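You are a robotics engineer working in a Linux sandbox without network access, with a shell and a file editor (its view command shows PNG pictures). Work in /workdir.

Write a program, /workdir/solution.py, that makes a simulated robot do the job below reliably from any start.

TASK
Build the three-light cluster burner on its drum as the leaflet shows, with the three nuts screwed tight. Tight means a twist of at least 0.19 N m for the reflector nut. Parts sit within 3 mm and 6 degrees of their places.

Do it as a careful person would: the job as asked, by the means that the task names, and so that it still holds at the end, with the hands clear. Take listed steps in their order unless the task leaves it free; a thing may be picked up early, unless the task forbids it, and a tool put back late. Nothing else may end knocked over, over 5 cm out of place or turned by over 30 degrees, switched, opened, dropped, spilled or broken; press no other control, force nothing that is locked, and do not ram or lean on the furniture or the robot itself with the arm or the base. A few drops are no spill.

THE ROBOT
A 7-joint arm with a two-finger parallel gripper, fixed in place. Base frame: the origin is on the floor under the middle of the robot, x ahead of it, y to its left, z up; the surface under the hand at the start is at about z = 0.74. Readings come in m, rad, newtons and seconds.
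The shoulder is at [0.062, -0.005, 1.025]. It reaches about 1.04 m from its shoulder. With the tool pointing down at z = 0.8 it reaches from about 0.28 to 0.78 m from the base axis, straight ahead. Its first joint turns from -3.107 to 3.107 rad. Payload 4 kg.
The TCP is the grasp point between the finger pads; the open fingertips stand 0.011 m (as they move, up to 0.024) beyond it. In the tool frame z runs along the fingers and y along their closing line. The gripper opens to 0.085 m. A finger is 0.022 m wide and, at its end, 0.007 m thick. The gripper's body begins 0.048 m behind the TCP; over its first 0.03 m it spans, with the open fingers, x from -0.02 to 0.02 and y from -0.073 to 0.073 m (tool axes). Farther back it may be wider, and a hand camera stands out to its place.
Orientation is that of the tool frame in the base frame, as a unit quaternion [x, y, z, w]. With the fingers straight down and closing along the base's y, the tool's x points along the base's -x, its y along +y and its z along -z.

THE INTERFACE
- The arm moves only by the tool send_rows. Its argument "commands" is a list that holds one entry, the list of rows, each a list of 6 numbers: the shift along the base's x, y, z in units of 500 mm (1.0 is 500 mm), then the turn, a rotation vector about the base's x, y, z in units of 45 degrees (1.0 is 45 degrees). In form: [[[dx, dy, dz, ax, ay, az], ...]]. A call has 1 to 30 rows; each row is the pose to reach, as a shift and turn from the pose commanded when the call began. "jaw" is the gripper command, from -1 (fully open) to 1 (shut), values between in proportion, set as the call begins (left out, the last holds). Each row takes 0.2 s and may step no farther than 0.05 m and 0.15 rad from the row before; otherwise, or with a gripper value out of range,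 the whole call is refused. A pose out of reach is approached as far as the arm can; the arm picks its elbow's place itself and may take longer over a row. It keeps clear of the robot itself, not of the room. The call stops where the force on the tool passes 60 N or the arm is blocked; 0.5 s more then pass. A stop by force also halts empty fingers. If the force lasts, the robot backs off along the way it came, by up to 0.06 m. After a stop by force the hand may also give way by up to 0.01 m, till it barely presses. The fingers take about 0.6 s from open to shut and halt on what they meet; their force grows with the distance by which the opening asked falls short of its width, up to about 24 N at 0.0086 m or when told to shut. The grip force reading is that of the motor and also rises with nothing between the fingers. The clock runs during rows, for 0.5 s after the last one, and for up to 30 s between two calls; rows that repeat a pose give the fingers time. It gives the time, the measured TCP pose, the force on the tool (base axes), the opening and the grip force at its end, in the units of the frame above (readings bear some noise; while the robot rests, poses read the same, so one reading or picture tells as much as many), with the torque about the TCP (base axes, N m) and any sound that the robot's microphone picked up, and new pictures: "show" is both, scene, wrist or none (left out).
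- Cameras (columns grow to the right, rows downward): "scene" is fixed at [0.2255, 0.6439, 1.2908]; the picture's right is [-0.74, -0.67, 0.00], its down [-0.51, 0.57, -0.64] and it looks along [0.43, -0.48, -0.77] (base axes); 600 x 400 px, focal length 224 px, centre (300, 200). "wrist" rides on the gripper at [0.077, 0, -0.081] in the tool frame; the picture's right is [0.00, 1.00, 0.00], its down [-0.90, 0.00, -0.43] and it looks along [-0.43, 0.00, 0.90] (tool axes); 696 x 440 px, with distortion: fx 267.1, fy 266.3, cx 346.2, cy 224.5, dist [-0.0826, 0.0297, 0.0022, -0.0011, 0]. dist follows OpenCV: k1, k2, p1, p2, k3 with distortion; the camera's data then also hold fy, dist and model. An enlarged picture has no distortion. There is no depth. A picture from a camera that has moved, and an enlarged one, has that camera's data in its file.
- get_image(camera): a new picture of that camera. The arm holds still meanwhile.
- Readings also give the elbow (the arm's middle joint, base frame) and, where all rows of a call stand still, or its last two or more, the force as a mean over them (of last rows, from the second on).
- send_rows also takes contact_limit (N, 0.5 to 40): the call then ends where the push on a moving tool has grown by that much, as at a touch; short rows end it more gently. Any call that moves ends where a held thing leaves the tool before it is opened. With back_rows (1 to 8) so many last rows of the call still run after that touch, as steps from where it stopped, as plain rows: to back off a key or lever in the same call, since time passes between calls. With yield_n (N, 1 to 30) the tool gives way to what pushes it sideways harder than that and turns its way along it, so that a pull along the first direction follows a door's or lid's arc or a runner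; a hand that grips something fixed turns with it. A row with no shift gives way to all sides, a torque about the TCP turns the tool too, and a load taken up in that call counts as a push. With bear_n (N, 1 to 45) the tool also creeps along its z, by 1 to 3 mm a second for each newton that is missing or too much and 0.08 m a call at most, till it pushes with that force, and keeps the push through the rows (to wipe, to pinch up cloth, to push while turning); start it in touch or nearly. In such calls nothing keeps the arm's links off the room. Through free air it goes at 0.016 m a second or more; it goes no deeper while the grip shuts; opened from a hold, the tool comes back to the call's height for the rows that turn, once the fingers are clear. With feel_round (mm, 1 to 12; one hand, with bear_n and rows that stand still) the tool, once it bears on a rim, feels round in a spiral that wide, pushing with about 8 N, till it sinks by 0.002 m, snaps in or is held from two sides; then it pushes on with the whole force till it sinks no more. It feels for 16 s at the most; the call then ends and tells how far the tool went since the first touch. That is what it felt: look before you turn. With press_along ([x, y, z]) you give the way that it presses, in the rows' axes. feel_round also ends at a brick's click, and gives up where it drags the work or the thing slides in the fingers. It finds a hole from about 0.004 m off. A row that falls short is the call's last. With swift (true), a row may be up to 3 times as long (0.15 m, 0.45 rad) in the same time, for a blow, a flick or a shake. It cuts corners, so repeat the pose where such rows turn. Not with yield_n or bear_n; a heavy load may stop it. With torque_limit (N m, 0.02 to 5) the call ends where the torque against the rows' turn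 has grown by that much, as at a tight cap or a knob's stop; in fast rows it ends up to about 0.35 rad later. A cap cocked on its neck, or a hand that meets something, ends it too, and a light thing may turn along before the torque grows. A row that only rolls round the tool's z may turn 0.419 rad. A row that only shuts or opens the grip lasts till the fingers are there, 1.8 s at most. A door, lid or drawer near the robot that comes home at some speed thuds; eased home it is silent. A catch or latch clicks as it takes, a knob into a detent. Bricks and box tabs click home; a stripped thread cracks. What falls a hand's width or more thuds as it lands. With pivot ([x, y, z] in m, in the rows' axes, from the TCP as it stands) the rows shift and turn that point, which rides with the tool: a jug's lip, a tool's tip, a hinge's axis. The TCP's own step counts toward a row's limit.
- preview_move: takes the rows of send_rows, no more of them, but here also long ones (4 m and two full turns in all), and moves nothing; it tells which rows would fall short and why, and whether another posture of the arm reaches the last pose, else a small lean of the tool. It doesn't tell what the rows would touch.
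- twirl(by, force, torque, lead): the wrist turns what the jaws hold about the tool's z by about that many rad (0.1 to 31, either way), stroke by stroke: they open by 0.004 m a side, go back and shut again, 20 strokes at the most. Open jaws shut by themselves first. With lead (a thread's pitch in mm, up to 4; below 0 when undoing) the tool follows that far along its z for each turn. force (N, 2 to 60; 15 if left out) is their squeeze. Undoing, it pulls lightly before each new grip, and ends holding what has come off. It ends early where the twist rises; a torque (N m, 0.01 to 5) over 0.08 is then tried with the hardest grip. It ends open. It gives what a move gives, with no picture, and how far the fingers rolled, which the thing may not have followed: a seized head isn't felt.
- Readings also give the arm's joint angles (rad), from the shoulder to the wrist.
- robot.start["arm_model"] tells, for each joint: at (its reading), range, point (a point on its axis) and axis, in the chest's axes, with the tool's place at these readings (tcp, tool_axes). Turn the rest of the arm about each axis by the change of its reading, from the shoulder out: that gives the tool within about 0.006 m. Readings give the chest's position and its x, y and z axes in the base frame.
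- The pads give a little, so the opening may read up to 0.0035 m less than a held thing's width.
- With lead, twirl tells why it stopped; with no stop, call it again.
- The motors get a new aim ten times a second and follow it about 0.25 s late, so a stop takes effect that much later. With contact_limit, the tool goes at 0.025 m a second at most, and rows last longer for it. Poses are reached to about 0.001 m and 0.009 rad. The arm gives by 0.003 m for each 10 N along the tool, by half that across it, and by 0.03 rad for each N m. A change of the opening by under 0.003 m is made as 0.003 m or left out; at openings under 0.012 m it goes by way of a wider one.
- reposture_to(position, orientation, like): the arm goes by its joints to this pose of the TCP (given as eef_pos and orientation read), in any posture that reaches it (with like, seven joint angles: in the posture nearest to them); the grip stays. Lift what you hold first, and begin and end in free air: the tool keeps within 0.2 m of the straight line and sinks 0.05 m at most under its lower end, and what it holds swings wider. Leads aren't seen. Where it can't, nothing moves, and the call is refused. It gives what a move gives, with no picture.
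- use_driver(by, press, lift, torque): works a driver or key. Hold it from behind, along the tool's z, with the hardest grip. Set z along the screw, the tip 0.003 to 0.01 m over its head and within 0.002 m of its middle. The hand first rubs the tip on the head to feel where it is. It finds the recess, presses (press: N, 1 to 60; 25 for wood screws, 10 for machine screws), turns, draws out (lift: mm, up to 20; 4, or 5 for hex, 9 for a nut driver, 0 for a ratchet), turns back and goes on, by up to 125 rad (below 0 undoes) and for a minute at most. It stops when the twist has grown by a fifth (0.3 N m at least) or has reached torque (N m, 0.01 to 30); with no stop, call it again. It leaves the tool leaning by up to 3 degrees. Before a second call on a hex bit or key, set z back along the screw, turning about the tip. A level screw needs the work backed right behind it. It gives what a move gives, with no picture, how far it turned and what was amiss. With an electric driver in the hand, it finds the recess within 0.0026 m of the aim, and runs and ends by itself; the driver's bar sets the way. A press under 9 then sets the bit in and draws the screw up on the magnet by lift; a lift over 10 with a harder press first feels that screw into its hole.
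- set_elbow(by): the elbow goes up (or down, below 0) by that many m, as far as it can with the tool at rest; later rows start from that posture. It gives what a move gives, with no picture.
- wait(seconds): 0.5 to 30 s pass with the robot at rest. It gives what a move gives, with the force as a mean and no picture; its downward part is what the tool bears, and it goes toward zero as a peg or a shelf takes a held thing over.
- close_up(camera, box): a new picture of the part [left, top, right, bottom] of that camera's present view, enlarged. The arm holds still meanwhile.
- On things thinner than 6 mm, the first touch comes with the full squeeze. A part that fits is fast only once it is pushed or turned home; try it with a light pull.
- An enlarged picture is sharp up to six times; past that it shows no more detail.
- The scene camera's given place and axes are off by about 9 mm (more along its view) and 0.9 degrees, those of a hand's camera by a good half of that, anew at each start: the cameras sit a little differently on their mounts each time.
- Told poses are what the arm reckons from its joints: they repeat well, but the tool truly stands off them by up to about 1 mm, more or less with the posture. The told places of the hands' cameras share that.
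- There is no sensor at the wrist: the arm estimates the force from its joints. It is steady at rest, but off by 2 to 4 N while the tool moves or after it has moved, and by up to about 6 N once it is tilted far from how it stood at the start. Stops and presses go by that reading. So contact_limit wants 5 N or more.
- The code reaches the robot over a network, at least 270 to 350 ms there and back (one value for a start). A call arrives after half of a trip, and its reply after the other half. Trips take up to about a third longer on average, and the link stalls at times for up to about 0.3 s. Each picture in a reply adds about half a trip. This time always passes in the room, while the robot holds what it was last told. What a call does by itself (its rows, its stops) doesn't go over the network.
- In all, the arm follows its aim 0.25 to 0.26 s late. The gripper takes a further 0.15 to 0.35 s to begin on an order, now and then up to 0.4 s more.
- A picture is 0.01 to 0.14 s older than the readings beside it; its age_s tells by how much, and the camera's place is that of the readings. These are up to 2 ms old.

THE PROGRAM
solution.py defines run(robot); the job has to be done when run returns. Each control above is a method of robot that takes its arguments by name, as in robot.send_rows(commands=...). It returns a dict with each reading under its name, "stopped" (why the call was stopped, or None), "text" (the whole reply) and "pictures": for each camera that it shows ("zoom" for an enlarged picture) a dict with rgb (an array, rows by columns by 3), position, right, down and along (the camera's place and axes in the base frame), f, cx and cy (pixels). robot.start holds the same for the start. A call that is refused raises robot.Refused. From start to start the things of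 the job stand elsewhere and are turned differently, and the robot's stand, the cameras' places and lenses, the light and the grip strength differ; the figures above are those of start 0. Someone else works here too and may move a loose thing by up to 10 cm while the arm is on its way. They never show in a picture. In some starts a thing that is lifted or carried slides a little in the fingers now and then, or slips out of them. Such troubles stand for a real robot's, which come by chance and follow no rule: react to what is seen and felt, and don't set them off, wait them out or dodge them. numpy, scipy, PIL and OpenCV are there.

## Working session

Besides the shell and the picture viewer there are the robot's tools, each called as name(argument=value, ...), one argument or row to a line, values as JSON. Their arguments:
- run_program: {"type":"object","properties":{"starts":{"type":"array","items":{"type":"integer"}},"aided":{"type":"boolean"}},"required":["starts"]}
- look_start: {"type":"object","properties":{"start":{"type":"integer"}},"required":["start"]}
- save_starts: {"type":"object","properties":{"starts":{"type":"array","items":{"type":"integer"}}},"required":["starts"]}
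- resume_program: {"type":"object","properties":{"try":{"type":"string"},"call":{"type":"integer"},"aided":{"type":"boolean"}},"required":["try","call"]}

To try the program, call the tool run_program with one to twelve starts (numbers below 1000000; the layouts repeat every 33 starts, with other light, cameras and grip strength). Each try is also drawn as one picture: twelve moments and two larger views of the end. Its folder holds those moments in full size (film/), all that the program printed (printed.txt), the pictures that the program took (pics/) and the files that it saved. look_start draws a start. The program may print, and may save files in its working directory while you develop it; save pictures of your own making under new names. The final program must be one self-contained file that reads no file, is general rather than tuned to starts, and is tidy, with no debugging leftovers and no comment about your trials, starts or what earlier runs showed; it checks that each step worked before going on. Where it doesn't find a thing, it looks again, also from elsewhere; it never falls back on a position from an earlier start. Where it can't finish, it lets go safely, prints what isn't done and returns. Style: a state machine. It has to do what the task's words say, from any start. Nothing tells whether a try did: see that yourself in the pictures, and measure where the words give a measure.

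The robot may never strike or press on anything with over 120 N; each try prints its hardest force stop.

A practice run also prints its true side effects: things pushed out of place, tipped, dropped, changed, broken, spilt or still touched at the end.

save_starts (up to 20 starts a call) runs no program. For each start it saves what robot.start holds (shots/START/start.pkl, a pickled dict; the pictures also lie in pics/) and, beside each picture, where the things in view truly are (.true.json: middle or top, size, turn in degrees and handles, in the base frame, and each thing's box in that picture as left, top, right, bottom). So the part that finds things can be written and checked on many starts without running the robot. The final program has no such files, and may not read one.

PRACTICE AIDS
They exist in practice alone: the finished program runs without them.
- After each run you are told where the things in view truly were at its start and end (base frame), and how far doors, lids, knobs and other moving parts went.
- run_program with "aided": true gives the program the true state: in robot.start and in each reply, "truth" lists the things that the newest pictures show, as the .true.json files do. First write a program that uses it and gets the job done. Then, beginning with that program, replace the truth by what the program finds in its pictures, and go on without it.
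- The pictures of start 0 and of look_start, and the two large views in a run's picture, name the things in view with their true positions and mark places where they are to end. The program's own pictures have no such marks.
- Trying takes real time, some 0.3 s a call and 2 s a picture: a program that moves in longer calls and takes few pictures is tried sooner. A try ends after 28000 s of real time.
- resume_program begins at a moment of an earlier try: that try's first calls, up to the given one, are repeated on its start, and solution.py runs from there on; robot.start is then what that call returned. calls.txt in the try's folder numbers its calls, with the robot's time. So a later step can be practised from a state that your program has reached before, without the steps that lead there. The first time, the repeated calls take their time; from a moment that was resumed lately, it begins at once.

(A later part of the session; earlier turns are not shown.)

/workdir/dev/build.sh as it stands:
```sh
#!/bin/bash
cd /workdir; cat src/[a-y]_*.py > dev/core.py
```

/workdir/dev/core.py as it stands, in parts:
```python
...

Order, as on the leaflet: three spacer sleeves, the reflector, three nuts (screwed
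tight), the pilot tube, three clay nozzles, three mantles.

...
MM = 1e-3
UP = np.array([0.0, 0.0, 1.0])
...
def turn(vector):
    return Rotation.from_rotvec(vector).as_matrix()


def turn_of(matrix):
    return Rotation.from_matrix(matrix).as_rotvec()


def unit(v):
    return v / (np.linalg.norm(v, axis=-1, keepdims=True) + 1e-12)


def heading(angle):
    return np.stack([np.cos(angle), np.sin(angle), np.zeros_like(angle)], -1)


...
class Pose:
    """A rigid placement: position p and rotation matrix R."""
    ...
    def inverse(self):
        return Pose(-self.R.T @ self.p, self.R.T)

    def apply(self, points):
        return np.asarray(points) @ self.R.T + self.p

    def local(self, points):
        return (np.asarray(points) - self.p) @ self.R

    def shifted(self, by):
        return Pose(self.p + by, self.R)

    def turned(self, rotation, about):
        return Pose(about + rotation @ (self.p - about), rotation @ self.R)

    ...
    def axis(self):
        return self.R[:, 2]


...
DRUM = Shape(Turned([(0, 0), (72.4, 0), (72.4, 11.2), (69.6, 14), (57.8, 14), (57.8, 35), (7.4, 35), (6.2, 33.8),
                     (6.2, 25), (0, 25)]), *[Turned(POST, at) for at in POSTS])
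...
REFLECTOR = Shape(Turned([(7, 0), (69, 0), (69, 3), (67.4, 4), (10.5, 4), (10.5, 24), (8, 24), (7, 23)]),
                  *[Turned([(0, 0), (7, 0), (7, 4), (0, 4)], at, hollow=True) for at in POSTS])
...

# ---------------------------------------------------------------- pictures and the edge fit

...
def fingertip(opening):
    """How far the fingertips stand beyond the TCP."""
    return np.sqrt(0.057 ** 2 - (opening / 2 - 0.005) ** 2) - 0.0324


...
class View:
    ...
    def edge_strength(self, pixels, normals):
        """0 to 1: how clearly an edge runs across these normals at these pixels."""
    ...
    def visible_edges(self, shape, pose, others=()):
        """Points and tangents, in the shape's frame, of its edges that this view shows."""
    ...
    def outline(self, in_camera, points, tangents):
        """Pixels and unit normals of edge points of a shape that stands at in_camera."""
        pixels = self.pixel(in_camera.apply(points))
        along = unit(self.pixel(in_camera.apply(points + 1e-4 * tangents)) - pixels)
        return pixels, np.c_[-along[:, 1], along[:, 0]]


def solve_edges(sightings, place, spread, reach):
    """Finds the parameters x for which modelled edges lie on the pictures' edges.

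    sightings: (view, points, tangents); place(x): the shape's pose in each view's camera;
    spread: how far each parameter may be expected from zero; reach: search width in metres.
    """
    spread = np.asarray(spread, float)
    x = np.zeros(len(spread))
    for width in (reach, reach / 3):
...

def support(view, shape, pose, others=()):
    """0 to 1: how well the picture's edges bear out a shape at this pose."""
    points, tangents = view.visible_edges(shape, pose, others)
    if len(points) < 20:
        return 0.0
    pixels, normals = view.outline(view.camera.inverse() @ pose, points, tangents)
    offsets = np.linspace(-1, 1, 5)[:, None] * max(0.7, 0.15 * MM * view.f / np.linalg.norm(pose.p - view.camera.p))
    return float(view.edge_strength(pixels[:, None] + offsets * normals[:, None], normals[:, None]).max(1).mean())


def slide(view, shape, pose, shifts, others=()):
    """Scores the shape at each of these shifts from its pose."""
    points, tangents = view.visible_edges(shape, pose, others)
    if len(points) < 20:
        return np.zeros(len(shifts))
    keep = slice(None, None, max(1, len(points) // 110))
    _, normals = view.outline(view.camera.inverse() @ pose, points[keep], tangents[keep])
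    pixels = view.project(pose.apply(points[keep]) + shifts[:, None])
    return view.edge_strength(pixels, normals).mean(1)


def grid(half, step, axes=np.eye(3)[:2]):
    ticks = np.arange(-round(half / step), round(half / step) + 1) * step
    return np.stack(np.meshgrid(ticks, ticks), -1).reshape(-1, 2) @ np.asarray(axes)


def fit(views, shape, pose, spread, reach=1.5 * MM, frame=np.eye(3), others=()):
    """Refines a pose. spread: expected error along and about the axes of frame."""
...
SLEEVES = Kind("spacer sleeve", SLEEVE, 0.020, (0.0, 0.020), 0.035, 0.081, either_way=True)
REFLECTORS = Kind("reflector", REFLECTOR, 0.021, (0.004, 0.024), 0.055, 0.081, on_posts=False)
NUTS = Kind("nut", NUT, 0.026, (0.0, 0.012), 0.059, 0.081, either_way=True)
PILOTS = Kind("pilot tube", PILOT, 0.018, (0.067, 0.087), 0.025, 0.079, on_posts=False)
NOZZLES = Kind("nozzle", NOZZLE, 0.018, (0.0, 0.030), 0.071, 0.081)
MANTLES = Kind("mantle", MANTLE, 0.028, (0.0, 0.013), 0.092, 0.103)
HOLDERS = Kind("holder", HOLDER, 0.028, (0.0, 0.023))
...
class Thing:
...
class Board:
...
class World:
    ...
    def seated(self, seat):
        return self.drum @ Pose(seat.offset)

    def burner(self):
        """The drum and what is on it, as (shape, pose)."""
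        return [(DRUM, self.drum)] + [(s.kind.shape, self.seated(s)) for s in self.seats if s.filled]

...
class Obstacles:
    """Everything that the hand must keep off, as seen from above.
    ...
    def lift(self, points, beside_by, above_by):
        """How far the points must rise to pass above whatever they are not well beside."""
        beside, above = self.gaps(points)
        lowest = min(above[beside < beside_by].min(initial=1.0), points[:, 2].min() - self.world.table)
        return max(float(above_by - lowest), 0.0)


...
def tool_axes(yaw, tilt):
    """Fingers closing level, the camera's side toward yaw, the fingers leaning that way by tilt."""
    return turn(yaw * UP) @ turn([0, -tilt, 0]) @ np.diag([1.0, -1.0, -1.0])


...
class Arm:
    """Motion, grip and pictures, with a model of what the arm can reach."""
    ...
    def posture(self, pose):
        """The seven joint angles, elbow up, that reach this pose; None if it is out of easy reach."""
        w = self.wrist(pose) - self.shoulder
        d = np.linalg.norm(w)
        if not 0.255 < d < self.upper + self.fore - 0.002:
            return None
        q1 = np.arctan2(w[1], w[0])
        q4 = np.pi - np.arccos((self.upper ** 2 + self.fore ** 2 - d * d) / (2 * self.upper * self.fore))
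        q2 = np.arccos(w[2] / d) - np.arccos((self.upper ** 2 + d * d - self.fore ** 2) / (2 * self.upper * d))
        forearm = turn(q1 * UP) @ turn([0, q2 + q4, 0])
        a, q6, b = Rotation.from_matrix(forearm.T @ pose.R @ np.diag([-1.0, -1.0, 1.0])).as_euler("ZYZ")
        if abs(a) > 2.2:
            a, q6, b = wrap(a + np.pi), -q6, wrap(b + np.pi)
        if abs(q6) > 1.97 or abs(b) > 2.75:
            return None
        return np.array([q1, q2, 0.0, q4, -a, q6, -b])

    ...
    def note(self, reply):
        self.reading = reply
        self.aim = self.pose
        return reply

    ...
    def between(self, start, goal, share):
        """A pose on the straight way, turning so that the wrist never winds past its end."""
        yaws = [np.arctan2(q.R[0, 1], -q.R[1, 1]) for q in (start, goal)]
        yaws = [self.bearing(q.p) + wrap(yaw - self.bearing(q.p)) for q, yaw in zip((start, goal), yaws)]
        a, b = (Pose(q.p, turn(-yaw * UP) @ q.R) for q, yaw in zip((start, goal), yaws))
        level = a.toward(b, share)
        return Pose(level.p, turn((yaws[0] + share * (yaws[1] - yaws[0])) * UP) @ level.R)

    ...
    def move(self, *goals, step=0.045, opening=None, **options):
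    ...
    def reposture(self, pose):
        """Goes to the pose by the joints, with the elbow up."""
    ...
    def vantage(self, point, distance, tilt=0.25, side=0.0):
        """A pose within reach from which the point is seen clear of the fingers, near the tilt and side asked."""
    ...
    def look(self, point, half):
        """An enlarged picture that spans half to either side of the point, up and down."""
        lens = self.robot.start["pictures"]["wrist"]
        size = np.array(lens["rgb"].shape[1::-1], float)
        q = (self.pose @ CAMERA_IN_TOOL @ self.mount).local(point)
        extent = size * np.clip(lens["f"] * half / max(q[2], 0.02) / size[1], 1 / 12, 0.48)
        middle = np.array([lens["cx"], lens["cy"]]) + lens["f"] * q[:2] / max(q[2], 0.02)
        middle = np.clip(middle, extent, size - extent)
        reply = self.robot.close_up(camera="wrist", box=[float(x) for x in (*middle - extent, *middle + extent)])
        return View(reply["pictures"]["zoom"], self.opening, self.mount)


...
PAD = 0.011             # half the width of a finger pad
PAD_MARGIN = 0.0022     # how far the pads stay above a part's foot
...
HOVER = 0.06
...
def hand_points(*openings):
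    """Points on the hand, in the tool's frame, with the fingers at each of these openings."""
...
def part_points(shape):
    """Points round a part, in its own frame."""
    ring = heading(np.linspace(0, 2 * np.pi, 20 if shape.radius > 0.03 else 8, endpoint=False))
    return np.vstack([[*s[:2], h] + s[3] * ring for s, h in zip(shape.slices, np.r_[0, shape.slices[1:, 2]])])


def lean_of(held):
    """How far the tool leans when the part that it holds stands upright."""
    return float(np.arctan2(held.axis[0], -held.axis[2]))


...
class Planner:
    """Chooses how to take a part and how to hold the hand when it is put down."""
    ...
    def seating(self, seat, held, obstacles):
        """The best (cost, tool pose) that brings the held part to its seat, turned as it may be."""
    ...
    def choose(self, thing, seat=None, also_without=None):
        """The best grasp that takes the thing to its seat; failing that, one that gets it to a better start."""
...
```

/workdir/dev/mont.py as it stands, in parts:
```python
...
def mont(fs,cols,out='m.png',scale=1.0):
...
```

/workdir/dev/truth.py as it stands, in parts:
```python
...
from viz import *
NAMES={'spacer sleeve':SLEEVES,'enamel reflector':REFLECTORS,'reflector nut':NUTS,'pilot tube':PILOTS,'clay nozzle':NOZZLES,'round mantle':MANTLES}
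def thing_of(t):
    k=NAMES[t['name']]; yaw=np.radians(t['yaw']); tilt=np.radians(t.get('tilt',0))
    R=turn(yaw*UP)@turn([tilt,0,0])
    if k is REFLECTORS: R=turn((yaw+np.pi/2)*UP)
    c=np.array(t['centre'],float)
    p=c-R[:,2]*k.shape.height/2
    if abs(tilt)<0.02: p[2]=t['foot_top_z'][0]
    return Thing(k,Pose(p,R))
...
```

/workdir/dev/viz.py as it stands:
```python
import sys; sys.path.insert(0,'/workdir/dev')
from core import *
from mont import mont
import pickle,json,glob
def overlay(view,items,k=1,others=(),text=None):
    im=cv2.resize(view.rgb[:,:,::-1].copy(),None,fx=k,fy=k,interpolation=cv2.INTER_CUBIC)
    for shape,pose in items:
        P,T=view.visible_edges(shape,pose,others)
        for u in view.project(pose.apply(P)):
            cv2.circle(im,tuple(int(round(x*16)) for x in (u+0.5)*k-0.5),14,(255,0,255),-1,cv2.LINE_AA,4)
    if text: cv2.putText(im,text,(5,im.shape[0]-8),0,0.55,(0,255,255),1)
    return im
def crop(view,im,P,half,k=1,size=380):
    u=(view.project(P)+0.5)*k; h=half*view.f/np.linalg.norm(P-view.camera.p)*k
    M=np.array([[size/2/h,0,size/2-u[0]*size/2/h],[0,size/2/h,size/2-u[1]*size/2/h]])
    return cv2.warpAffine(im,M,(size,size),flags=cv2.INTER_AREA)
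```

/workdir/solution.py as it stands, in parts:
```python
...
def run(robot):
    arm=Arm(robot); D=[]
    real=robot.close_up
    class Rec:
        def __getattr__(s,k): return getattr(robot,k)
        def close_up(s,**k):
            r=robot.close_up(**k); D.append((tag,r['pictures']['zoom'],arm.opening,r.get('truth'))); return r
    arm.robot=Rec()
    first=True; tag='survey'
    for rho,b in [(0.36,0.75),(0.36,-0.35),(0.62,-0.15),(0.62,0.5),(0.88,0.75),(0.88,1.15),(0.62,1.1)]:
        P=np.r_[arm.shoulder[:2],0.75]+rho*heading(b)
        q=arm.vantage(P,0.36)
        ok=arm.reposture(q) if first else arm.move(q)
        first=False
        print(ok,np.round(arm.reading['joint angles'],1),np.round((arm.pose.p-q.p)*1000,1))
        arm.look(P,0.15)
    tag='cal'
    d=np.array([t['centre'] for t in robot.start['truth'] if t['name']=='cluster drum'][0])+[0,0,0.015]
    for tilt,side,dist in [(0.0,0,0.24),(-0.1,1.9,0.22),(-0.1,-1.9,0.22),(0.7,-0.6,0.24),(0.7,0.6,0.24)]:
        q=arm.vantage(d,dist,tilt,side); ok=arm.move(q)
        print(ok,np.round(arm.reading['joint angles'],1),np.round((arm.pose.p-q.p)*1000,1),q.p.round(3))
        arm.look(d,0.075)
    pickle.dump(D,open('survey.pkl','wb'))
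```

```bash
cd /workdir && cat > src/g_see.py <<'E'
# ---------------------------------------------------------------- measuring things

def calibrate(views, drum, reach):
    """Adjusts the camera's mounting and the drum's pose together; the views take the new mounting."""
    mount = views[0].told.inverse() @ views[0].camera

    def adjusted(x):
        return mount @ Pose(x[:3], turn(x[3:6])), Pose(drum.p + x[6:9], turn(x[9] * UP) @ drum.R)

    def place(x):
        new_mount, new_drum = adjusted(x)
        return [(v.told @ new_mount).inverse() @ new_drum for v in views]

    sightings = [(v, *v.visible_edges(DRUM, drum)) for v in views]
    spread = [0.006, 0.006, 0.010, 0.015, 0.015, 0.015, 0.01, 0.01, 0.002, 0.1]
    mount, drum = adjusted(solve_edges(sightings, place, spread, reach))
    for view in views:
        view.camera = view.told @ mount
    return mount, drum


def locate_burner(view, world, others=(), reach=3 * MM):
    """Measures where the drum stands, by its own edges and those of the parts on it. Gives (pose, support)."""
    items, rows = world.burner(), []
    for shape, pose in items:
        points, tangents = view.visible_edges(shape, pose, [i for i in items if i[1] is not pose] + list(others))
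        on_drum = world.drum.inverse() @ pose
        rows.append(np.c_[on_drum.apply(points), tangents @ on_drum.R.T])
    points, tangents = np.hsplit(np.vstack(rows), 2)
    drum, inward = world.drum, view.camera.inverse()
    for width in (reach, 1 * MM):
        def moved(x, drum=drum):
            return Pose(drum.p + [x[0], x[1], 0], turn(x[2] * UP) @ drum.R)

        drum = moved(solve_edges([(view, points, tangents)], lambda x: [inward @ moved(x)], [width, width, 0.01], width))
    return drum, view.support(drum, points, tangents)


def settle_on(view, thing, search, others=()):
    """Measures a loose thing that lies within search of where it was. Gives (pose, support)."""
    shape, pose = thing.kind.shape, thing.pose
    shifts = grid(search, max(0.7 * MM, search / 14))
    pose = pose.shifted(shifts[np.argmax(slide(view, shape, pose, shifts, others))])
    frame = turn(np.arctan2(pose.axis[1], pose.axis[0]) * UP)
    for reach in (2 * MM, 1 * MM):
        if thing.upright:
            spread = [reach, reach, 0, 0, 0, 0.05 * (shape is REFLECTOR)]
        else:
            spread = [reach, reach, reach / 3, 0, 0.03, 0.12]
        pose = fit([view], shape, pose, spread, reach, frame, others)
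    return pose, support(view, shape, pose, others)


def locate_held(view, kind, held):
    """Measures how a part sits in the fingers, though it may have slid or tipped. Gives (held, support)."""
    shape, tool = kind.shape, view.tool
    grip = tool.apply([0, 0, fingertip(kind.width) - PAD])

    def refined(pose):
        for reach in (2.5 * MM, 1 * MM):
            spread = [reach, reach / 2, reach, 0.02, 0.06, 0.05 * (shape is REFLECTOR)]
            pose = fit([view], shape, pose, spread, reach, tool.R)
        return pose, support(view, shape, pose)

    def slid(pose, search):
        shifts = grid(search, 1 * MM, tool.R.T[[0, 2]])
        scores = slide(view, shape, pose, shifts)
        return pose.shifted(shifts[np.argmax(scores)]), scores.max()

    expected = tool @ held
    expected = expected.shifted(-tool.R[:, 1] * tool.local(expected.apply(UP * np.mean(kind.band)))[1])
    found = [refined(expected), refined(slid(expected, 0.012)[0])]
    if max(score for _, score in found) < 0.6:
        tipped = [slid(expected.turned(turn(a * tool.R[:, 1]), grip), 0.015) for a in np.radians(np.arange(-60, 61, 6))]
        found += [refined(pose) for pose, _ in sorted(tipped, key=lambda t: -t[1])[:3]]
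    pose, score = max(found, key=lambda f: f[1])
    return tool.inverse() @ pose, score


E
python3 - <<'E'
p='/workdir/src/c_vision.py'; s=open(p).read()
i=s.index('def support('); j=s.index('def slide(')
s=s[:i]+'''def support(view, shape, pose, others=()):
    return view.support(pose, *view.visible_edges(shape, pose, others))


'''+s[j:]
s=s.replace('''        return pixels, np.c_[-along[:, 1], along[:, 0]]
''','''        return pixels, np.c_[-along[:, 1], along[:, 0]]

    def support(self, pose, points, tangents):
        """0 to 1: how well the picture bears out these edges of a shape at this pose."""
        if len(points) < 20:
            return 0.0
        pixels, normals = self.outline(self.camera.inverse() @ pose, points, tangents)
        slack = max(0.7, 0.15 * MM * self.f / np.linalg.norm(pose.p - self.camera.p))
        across = pixels[:, None] + np.linspace(-slack, slack, 5)[:, None] * normals[:, None]
        return float(self.edge_strength(across, normals[:, None]).max(1).mean())
''')
open(p,'w').write(s)
E
cat > dev/probe1.py <<'E'

# ---------------- probe
import pickle,time
NAMES={'spacer sleeve':SLEEVES,'enamel reflector':REFLECTORS,'reflector nut':NUTS,'pilot tube':PILOTS,'clay nozzle':NOZZLES,'round mantle':MANTLES}
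def thing_of(t):
    k=NAMES[t['name']]; yaw=np.radians(t['yaw']); tilt=np.radians(t.get('tilt',0))
    R=turn(yaw*UP)@turn([tilt,0,0])
    if k is REFLECTORS: R=turn((yaw+np.pi/2)*UP)
    p=np.array(t['centre'],float)-R[:,2]*k.shape.height/2
    if abs(tilt)<0.02: p[2]=t['foot_top_z'][0]
    return Thing(k,Pose(p,R))
def mm(v): return np.round(np.asarray(v)*1e3,1).tolist()
class Rec:
    def __init__(s,r): s.r=r; s.D=[]; s.tag=''; s.truth=None; s.n=0
    def __getattr__(s,k):
        f=getattr(s.r,k)
        if k in('start','Refused'): return f
        def g(**a):
            r=f(**a); s.n+=1
            if k=='close_up': s.D.append(dict(tag=s.tag,pic=r['pictures']['zoom'],opening=s.arm.opening,truth=r.get('truth'),n=s.n)); s.truth=r.get('truth')
            return r
        return g
def run(robot):
    robot=Rec(robot)
    try: probe(robot)
    finally: pickle.dump(robot.D,open('views.pkl','wb'))
def probe(robot):
    arm=robot.arm=Arm(robot); w=World(); P=Planner(arm,w)
    for t in robot.start['truth']:
        if t['name']=='cluster drum':
            a=np.radians(t['yaw']+90); w.drum=Pose(np.r_[t['centre'][:2],0.74]-0.0035*heading(a),turn(a*UP))
        elif t['name'] in NAMES:
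            w.loose.append(thing_of(t))
            if t['name']=='pilot tube': w.loose.append(Thing(HOLDERS,Pose(w.loose[-1].pose.p)))
    for c,y in BOARDS: w.boards.append(Board(Pose([*c,0.75],turn(np.radians(y)*UP)),np.array([.135,.14])))
    def travel(goal,held=None,opening=None):
        pts=hand_points(round(arm.opening,3)) if opening is None else hand_points(round(arm.opening,3),opening)
        if held: pts=np.vstack([pts,held[1].apply(part_points(held[0].shape))])
        O=Obstacles(w); start=arm.aim
        n=int(np.linalg.norm(goal.p-start.p)/0.015+np.linalg.norm(turn_of(goal.R@start.R.T))/0.12)+3
        s=np.linspace(0,1,n); L=np.array([O.lift(arm.between(start,goal,x).apply(pts),0.012,0.012) for x in s])
        opts=[(a,max(((L[1:]-(1-s[1:])*a)/s[1:]).max(),0)) for a in np.linspace(L[0],L.max(),6)]
        a,b=min(opts,key=sum)
        goals=[start.shifted(a*UP)]*int(a>0.001)+[goal.shifted(b*UP)]*int(b>0.001)+[goal]
        ok=arm.move(*goals,opening=opening)
        if not ok: print('TRAVEL FAILED',arm.reading['text'][:300])
    def settle(q):
        for i in range(3):
            arm.aim=arm.pose; arm.move(q)
            if np.linalg.norm(arm.pose.p-q.p)<0.0003: break
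        return mm(arm.pose.p-q.p)
    def state(): r=arm.reading; return 'open %.1f grip %.1f F %s'%(r['opening']*1e3,r['grasp_force'],r['force'])
    def tr(kind,near):
        c=[t for t in robot.truth or [] if NAMES.get(t['name']) is kind]
        if not c: return None
        t=min(c,key=lambda t:np.linalg.norm(np.array(t['centre'])-near)); return mm(np.array(t['centre'])-near),t.get('tilt'),t['foot_top_z']
    V=[]; d=w.drum.p+0.04*UP; robot.tag='cal'
    for i,(tilt,side,dist) in enumerate([(0.0,0,0.24),(-0.1,1.7,0.26),(-0.1,-1.7,0.26),(0.7,0,0.2)]):
        q=arm.vantage(d,dist,tilt,side); arm.move(q) if i else arm.reposture(q); V.append(arm.look(d,0.08))
    for reach in (.012,.006,.003,.0015,.001,.001): arm.mount,w.drum=calibrate(V,w.drum,reach)
    w.table=w.drum.p[2]
    print('cal',mm(arm.mount.p),mm(w.drum.p),[round(support(v,DRUM,w.drum),2) for v in V])
    for seat in w.seats[:STOP]:
        k=seat.kind; robot.tag=k.name
        g,t=min(((P.choose(t,seat),t) for t in w.loose if t.kind is k),key=lambda c:c[0].cost if c[0] else 99)
        travel(g.pose.shifted(HOVER*UP),opening=g.opening)
        v=arm.look(t.middle,max(0.045,k.shape.radius+0.015)); old=t.pose; t.pose,sc=settle_on(v,t,0.005)
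        g=P.choose(t,seat)
        print(f'== {k.name} call {robot.n} found',mm(t.pose.p-old.p),'%.2f'%sc,'lean %.0f'%np.degrees(lean_of(g.held)),'j',np.round(arm.reading['joint angles'],1).tolist())
        arm.move(g.pose.shifted(HOVER*UP),g.pose.shifted(0.012*UP),step=0.02,opening=g.opening); settle(g.pose.shifted(0.012*UP))
        ok=arm.move(g.pose,step=0.003,contact_limit=7); e=mm(arm.pose.p-g.pose.p)
        arm.grip(0.0); print(' grasp',ok,e,state())
        held=arm.pose.inverse()@t.pose; w.loose.remove(t)
        arm.move(arm.aim.shifted(0.04*UP),step=0.015)
        c,q=P.seating(seat,held,Obstacles(w))
        back=-unit(np.cross(q.R[:,1],-UP))*(0.05 if k is REFLECTORS else 0.025)
        travel(q.shifted((k.entry-k.seat+0.014)*UP+back),(k,held))
        target=w.seated(seat).p+(k.entry-k.seat)*UP; mid=(arm.pose@held).apply(UP*k.shape.height/2)
        v=arm.look(mid if k is REFLECTORS else (mid+target)/2,0.09 if k is REFLECTORS else 0.055 if k is PILOTS else 0.04)
        h2,sc=locate_held(v,k,held); d2,sd=locate_burner(v,w,[(k.shape,v.tool@h2)])
        print(' held',mm(h2.p-held.p),np.round(np.degrees(turn_of(h2.R@held.R.T)),1),'%.2f'%sc,'drum',mm(d2.p-w.drum.p),'%.2f'%sd,state(),'truth',tr(k,(v.tool@h2).apply(UP*k.shape.height/2)))
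        held=h2; w.drum=d2
        c,q=P.seating(seat,held,Obstacles(w))
        top=q.shifted((k.entry-k.seat+0.004)*UP)
        arm.move(top.shifted(0.008*UP),step=0.02); e=settle(top)
        def depth(): return mm(w.drum.local((arm.pose@held).p)-seat.offset*[1,1,0])
        deep=0.003 if k in(SLEEVES,REFLECTORS,NUTS) else 0.008
        ok=arm.move(q.shifted(-deep*UP),step=0.002,contact_limit=7); print(' in',e,ok,depth(),state(),'|',arm.reading['stopped'])
        if k in (PILOTS,NOZZLES,MANTLES):
            ok=arm.move(arm.aim.shifted(-0.012*UP),step=0.001,contact_limit=16); print(' push',ok,depth(),state())
        arm.grip(k.width+0.008)
        if k is NUTS:
            R=tool_axes(np.arctan2(q.R[0,1],-q.R[1,1]),0); foot=(arm.pose@held).p[2]
            q=Pose(np.r_[w.seated(seat).p[:2],foot+PAD_MARGIN+fingertip(k.width)],R); settle(q)
            for i in range(3):
                z=arm.pose.p[2]; r=arm.note(robot.twirl(by=31,force=15,torque=0.3,lead=1.5)); print(' twirl dz',mm(arm.pose.p[2]-z),r['text'].split('time:')[0][:500],state())
                if w.drum.local(arm.pose.p)[2]-fingertip(k.width)-PAD_MARGIN<k.seat+0.0015 or r['stopped']: break
        seat.filled=True
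        q=arm.aim.shifted((k.shape.height+0.02)*UP if k is not PILOTS else 0.04*UP); arm.move(q,step=0.015)
        tp=w.seated(seat); v=arm.look(tp.apply(UP*k.shape.height*0.7),0.08 if k is REFLECTORS else 0.04)
        oth=[i for i in w.burner() if np.linalg.norm(i[1].p-tp.p)>1e-6]
        f=tp
        for r in (0.004,0.0015): f=fit([v],k.shape,f,[.001,.001,.004,0,0,0],r,others=oth)
        print(' check',mm(f.p-tp.p),'%.2f'%support(v,k.shape,f,oth),'truth',tr(k,tp.apply(UP*k.shape.height/2)))
    arm.move(arm.aim.shifted(0.05*UP))
BOARDS=[([0.421,0.218],-88),([0.445,0.74],-90)]
STOP=14
E
dev/build.sh && cat dev/core.py dev/probe1.py > solution.py && python3 -c "import solution"
```

```text
(no output)
```

run_program(
  starts=[9],
  aided=true,
)

```text
start 9: the program crashed; ended at 349 s after 109 calls; force stops 0; side effects: cl nut0 is still touched; picture: runs/010_start9/film.png
truly, at the start (base frame, m): cluster drum middle [0.427, 0.469, 0.78], turned 3.0 degrees; spacer sleeve middle [0.378, 0.813, 0.76], turned -86.0 degrees; clay nozzle middle [0.418, 0.113, 0.766], turned 171.0 degrees; round mantle middle [0.404, 0.173, 0.77], turned -107.0 degrees; spacer sleeve middle [0.309, 0.641, 0.76], turned 154.0 degrees; clay nozzle middle [0.382, 0.231, 0.766], turned 143.0 degrees; round mantle middle [0.35, 0.113, 0.77], turned 92.0 degrees; spacer sleeve middle [0.401, 0.745, 0.76], turned 67.0 degrees; clay nozzle middle [0.459, 0.298, 0.766], turned -39.0 degrees; round mantle middle [0.495, 0.123, 0.77], turned 92.0 degrees; enamel reflector middle [0.536, 0.635, 0.762], turned -88.0 degrees; pilot tube middle [0.485, 0.835, 0.797], turned -90.0 degrees; reflector nut middle [0.39, 0.312, 0.756], turned 0.0 degrees; reflector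 nut middle [0.326, 0.245, 0.756], turned -118.0 degrees; reflector nut middle [0.338, 0.314, 0.756], turned 148.0 degrees; cluster burner parts board middle [0.421, 0.218, 0.745], turned -88.0 degrees
truly, at the end (base frame, m): cluster drum middle [0.427, 0.469, 0.78], turned 2.0 degrees; clay nozzle middle [0.418, 0.113, 0.766], turned 171.0 degrees; round mantle middle [0.404, 0.173, 0.77], turned -107.0 degrees; clay nozzle middle [0.382, 0.231, 0.766], turned 143.0 degrees; round mantle middle [0.35, 0.113, 0.77], turned 92.0 degrees; clay nozzle middle [0.459, 0.298, 0.766], turned -39.0 degrees; round mantle middle [0.495, 0.123, 0.77], turned 92.0 degrees; enamel reflector middle [0.428, 0.465, 0.806], turned -118.0 degrees; pilot tube middle [0.485, 0.835, 0.797], turned -90.0 degrees; reflector nut middle [0.39, 0.312, 0.796], turned 0.0 degrees; reflector nut middle [0.326, 0.245, 0.756], turned -118.0 degrees; reflector nut middle [0.425, 0.512, 0.805], turned 167.0 degrees; cluster burner parts board middle [0.421, 0.218, 0.745], turned -88.0 degrees; cluster burner leaflet middle [0.762, 0.391, 0.873], turned -98.0 degrees; cluster burner parts board middle [0.445, 0.74, 0.757], turned -90.0 degrees
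1.6] | None
 check [-0.1, 0.0, -4.4] 0.72 truth ([-0.9, -0.4, 0.4], 0, [0.774, 0.794])
== spacer sleeve call 45 found [1.3, 0.8, -0.0] 0.81 lean 36 j [1.1, 1.2, -0.3, 0.7, 0.4, 0.6, -0.2]
 grasp True [-0.1, -0.3, -0.5] open 20.0 grip 27.4 F [-2.4, 1.9, 0.5]
 held [-0.8, 0.1, 1.9] [-0.2  0.2 -0. ] 0.77 drum [2.2, -0.8, 0.0] 0.82 open 20.0 grip 27.9 F [-2.0, 1.1, -0.8] truth ([-1.0, -0.3, 2.3], 0, [0.834, 0.854])
 in [0.1, -0.1, 0.0] True [1.4, -0.4, 33.5] open 20.0 grip 27.1 F [-2.5, 4.4, 3.4] | None
 check [0.7, 1.0, -2.6] 0.87 truth ([-0.6, 0.3, 0.4], 0, [0.774, 0.794])
== reflector call 63 found [0.6, 0.1, -0.0] 0.76 lean 18 j [0.8, 1.2, -0.5, 0.6, 0.4, 1.1, 0.2]
 grasp True [0.3, -0.5, 0.3] open 20.8 grip 28.1 F [-1.5, -0.4, 1.9]
 held [-0.7, 0.1, 3.4] [-0.2  0.1 -0.1] 0.73 drum [-2.2, -0.1, 0.0] 0.40 open 20.8 grip 27.4 F [-1.8, -0.3, -0.3] truth ([-0.7, -0.2, 3.0], 0, [0.833, 0.858])
 in [-0.2, 0.0, -0.0] True [0.2, -0.5, 52.8] open 20.8 grip 28.2 F [-0.9, 1.5, 1.2] | None
 check [1.5, -0.1, -2.2] 0.70 truth ([0.2, 0.2, 0.3], 0, [0.794, 0.818])
== nut call 80 found [0.5, 0.2, -0.0] 0.65 lean -0 j [0.5, 0.6, -0.4, 1.9, 0.4, 0.7, -0.3]
 grasp True [0.3, -0.2, -0.1] open 25.7 grip 27.2 F [-0.8, 0.1, 0.9]
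 held [-1.4, 0.6, 3.5] [-0.4 -0.4  0. ] 0.66 drum [0.1, -0.0, 0.0] 0.53 open 25.7 grip 27.7 F [0.1, -1.9, -0.5] truth ([-0.1, 1.3, 3.6], 0, [0.834, 0.846])
 in [-0.6, -0.6, -0.2] False [1.0, 0.8, 63.2] open 25.1 grip 27.8 F [0.1, 1.6, 1.0] | stopped in row 15: the force on the tool changed by as much as was asked; the commanded pose now lies on the row's line, as far along as the tool got
 twirl dz -2.6  open 38.3 grip 0.1 F [-0.5, -0.3, 0.2]
 twirl dz -3.7  open 38.3 grip 0.1 F [-0.4, -0.3, 0.3]
 check [-0.4, 1.8, -1.9] 0.78 truth ([-0.6, 2.2, 1.4], 0, [0.799, 0.811])
== nut call 102 found [0.4, 0.0, -0.0] 0.65 lean -0 j [0.6, 0.6, -0.2, 1.8, 0.2, 0.8, -0.2]
 grasp True [-0.5, -0.1, -0.6] open 25.1 grip 28.4 F [-0.8, -1.1, 2.3]
Traceback (most recent call last):
  File "solution.py", line 944, in run
    try: probe(robot)
         ~~~~~^^^^^^^
  File "solution.py", line 995, in probe
    back=-unit(np.cross(q.R[:,1],-UP))*(0.05 if k is REFLECTORS else 0.025)
                        ^^^
AttributeError: 'NoneType' object has no attribute 'R'
```

```bash
cd /workdir && cat runs/010_start9/printed.txt | cut -c1-260 | head -20; sed -n '88,100p' runs/010_start9/calls.txt | cut -c1-600; ls runs/010_start9 runs/010_start9/pics | head -80
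```

```text
cal [-4.9, 5.9, -3.9] [426.7, 465.1, 738.7] [0.82, 0.81, 0.82, 0.78]
== spacer sleeve call 10 found [0.3, -0.1, -0.0] 0.68 lean 0 j [1.2, 1.1, -0.2, 0.6, 0.2, 1.4, -0.1]
 grasp True [0.4, -0.5, 0.1] open 20.0 grip 28.1 F [-0.9, -0.9, 1.9]
 held [-7.4, 0.5, 12.7] [ -0.1 -29.    0. ] 0.87 drum [0.2, 1.5, 0.0] 0.72 open 20.0 grip 27.5 F [-0.9, -0.6, 0.4] truth ([1.6, 2.7, 14.2], 0, [0.834, 0.854])
 in [-0.3, 0.0, 0.0] False [0.7, -0.8, 60.2] open 20.0 grip 28.2 F [-2.4, 0.8, 2.6] | stopped in row 17: the force on the tool changed by as much as was asked; the commanded pose now lies on the row's line, as far along as the tool got
 check [2.3, 0.4, -1.8] 0.84 truth ([1.4, 0.4, 0.4], 0, [0.774, 0.794])
== spacer sleeve call 29 found [0.9, 0.0, -0.0] 0.78 lean 21 j [1.1, 1.2, -0.3, 0.5, 0.3, 1.1, -0.1]
 grasp True [-0.3, 0.6, -0.4] open 20.0 grip 28.0 F [-3.2, -0.1, 0.6]
 held [-2.7, -0.4, 6.7] [-1.   0.5 -0. ] 0.66 drum [-0.1, -1.0, 0.0] 0.81 open 20.0 grip 27.5 F [-1.1, 0.9, 0.2] truth ([-0.4, -0.3, 6.8], 0, [0.833, 0.853])
 in [0.1, -0.1, -0.1] True [0.2, 0.2, 31.8] open 20.0 grip 27.9 F [-1.3, 1.3, 1.6] | None
 check [-0.1, 0.0, -4.4] 0.72 truth ([-0.9, -0.4, 0.4], 0, [0.774, 0.794])
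== spacer sleeve call 45 found [1.3, 0.8, -0.0] 0.81 lean 36 j [1.1, 1.2, -0.3, 0.7, 0.4, 0.6, -0.2]
 grasp True [-0.1, -0.3, -0.5] open 20.0 grip 27.4 F [-2.4, 1.9, 0.5]
 held [-0.8, 0.1, 1.9] [-0.2  0.2 -0. ] 0.77 drum [2.2, -0.8, 0.0] 0.82 open 20.0 grip 27.9 F [-2.0, 1.1, -0.8] truth ([-1.0, -0.3, 2.3], 0, [0.834, 0.854])
 in [0.1, -0.1, 0.0] True [1.4, -0.4, 33.5] open 20.0 grip 27.1 F [-2.5, 4.4, 3.4] | None
 check [0.7, 1.0, -2.6] 0.87 truth ([-0.6, 0.3, 0.4], 0, [0.774, 0.794])
== reflector call 63 found [0.6, 0.1, -0.0] 0.76 lean 18 j [0.8, 1.2, -0.5, 0.6, 0.4, 1.1, 0.2]
 grasp True [0.3, -0.5, 0.3] open 20.8 grip 28.1 F [-1.5, -0.4, 1.9]
 held [-0.7, 0.1, 3.4] [-0.2  0.1 -0.1] 0.73 drum [-2.2, -0.1, 0.0] 0.40 open 20.8 grip 27.4 F [-1.8, -0.3, -0.3] truth ([-0.7, -0.2, 3.0], 0, [0.833, 0.858])
 in [-0.2, 0.0, -0.0] True [0.2, -0.5, 52.8] open 20.8 grip 28.2 F [-0.9, 1.5, 1.2] | None
88 178.8 s send_rows
89 179.1 s close_up
90 180.9 s send_rows
91 182.4 s send_rows
92 183.8 s send_rows
93 185.2 s send_rows
94 189.1 s send_rows
95 190.5 s send_rows
96 192.0 s send_rows
97 254.9 s twirl
98 326.7 s twirl
99 328.5 s send_rows
100 328.8 s close_up
runs/010_start9:
calls.txt
film
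film.png
pics
printed.txt
solution.py
views.pkl

runs/010_start9/pics:
000_scene.json
000_scene.png
000_wrist.json
000_wrist.png
003_zoom.json
003_zoom.png
005_zoom.json
005_zoom.png
008_zoom.json
008_zoom.png
010_zoom.json
010_zoom.png
014_zoom.json
014_zoom.png
025_zoom.json
025_zoom.png
035_zoom.json
035_zoom.png
038_zoom.json
038_zoom.png
048_zoom.json
048_zoom.png
056_zoom.json
056_zoom.png
059_zoom.json
059_zoom.png
070_zoom.json
070_zoom.png
079_zoom.json
079_zoom.png
082_zoom.json
082_zoom.png
093_zoom.json
093_zoom.png
100_zoom.json
100_zoom.png
102_zoom.json
102_zoom.png
113_zoom.json
113_zoom.png
127_zoom.json
127_zoom.png
129_zoom.json
129_zoom.png
```

View /workdir/runs/010_start9/film.png

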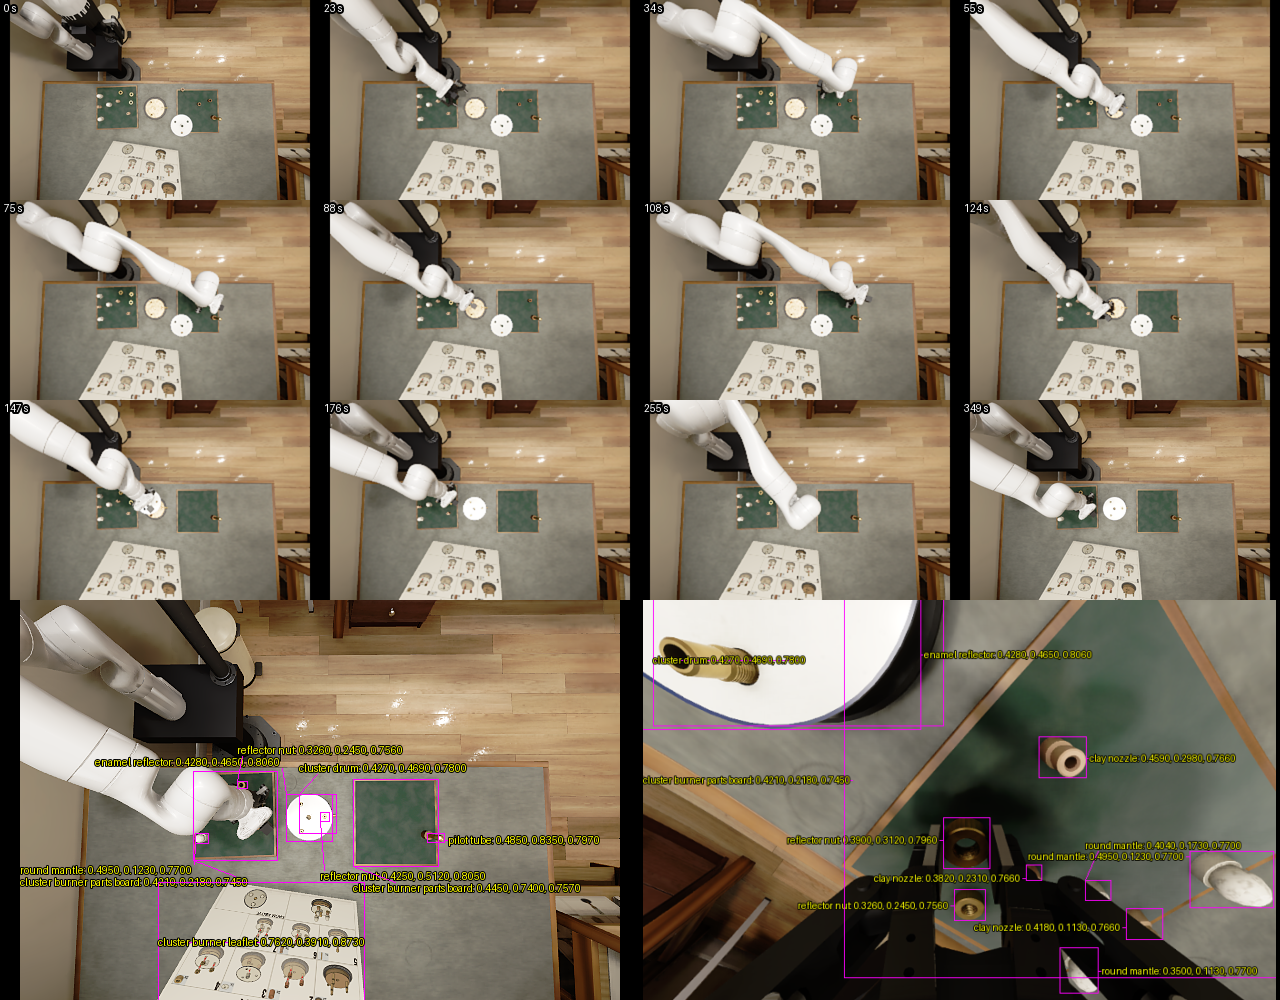

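```bash
cd /workdir && cat > dev/v1.py <<'E'
from truth import *
D=pickle.load(open(sys.argv[1]+'/views.pkl','rb'))
idx=[int(a) for a in sys.argv[2:]] or range(len(D))
ims=[]
for i in idx:
    d=D[i]; im=d['pic']['rgb'][:,:,::-1].copy(); cv2.putText(im,f"{i} {d['tag']} n{d['n']}",(5,20),0,0.6,(0,255,255),1); ims.append(im)
mont(ims,3,'/workdir/tmp/m.png',0.9)
E
cd dev && python3 v1.py ../runs/010_start9 4 5 6 8 11 13 14 15 16 17 18 19
```

```text
(no output)
```

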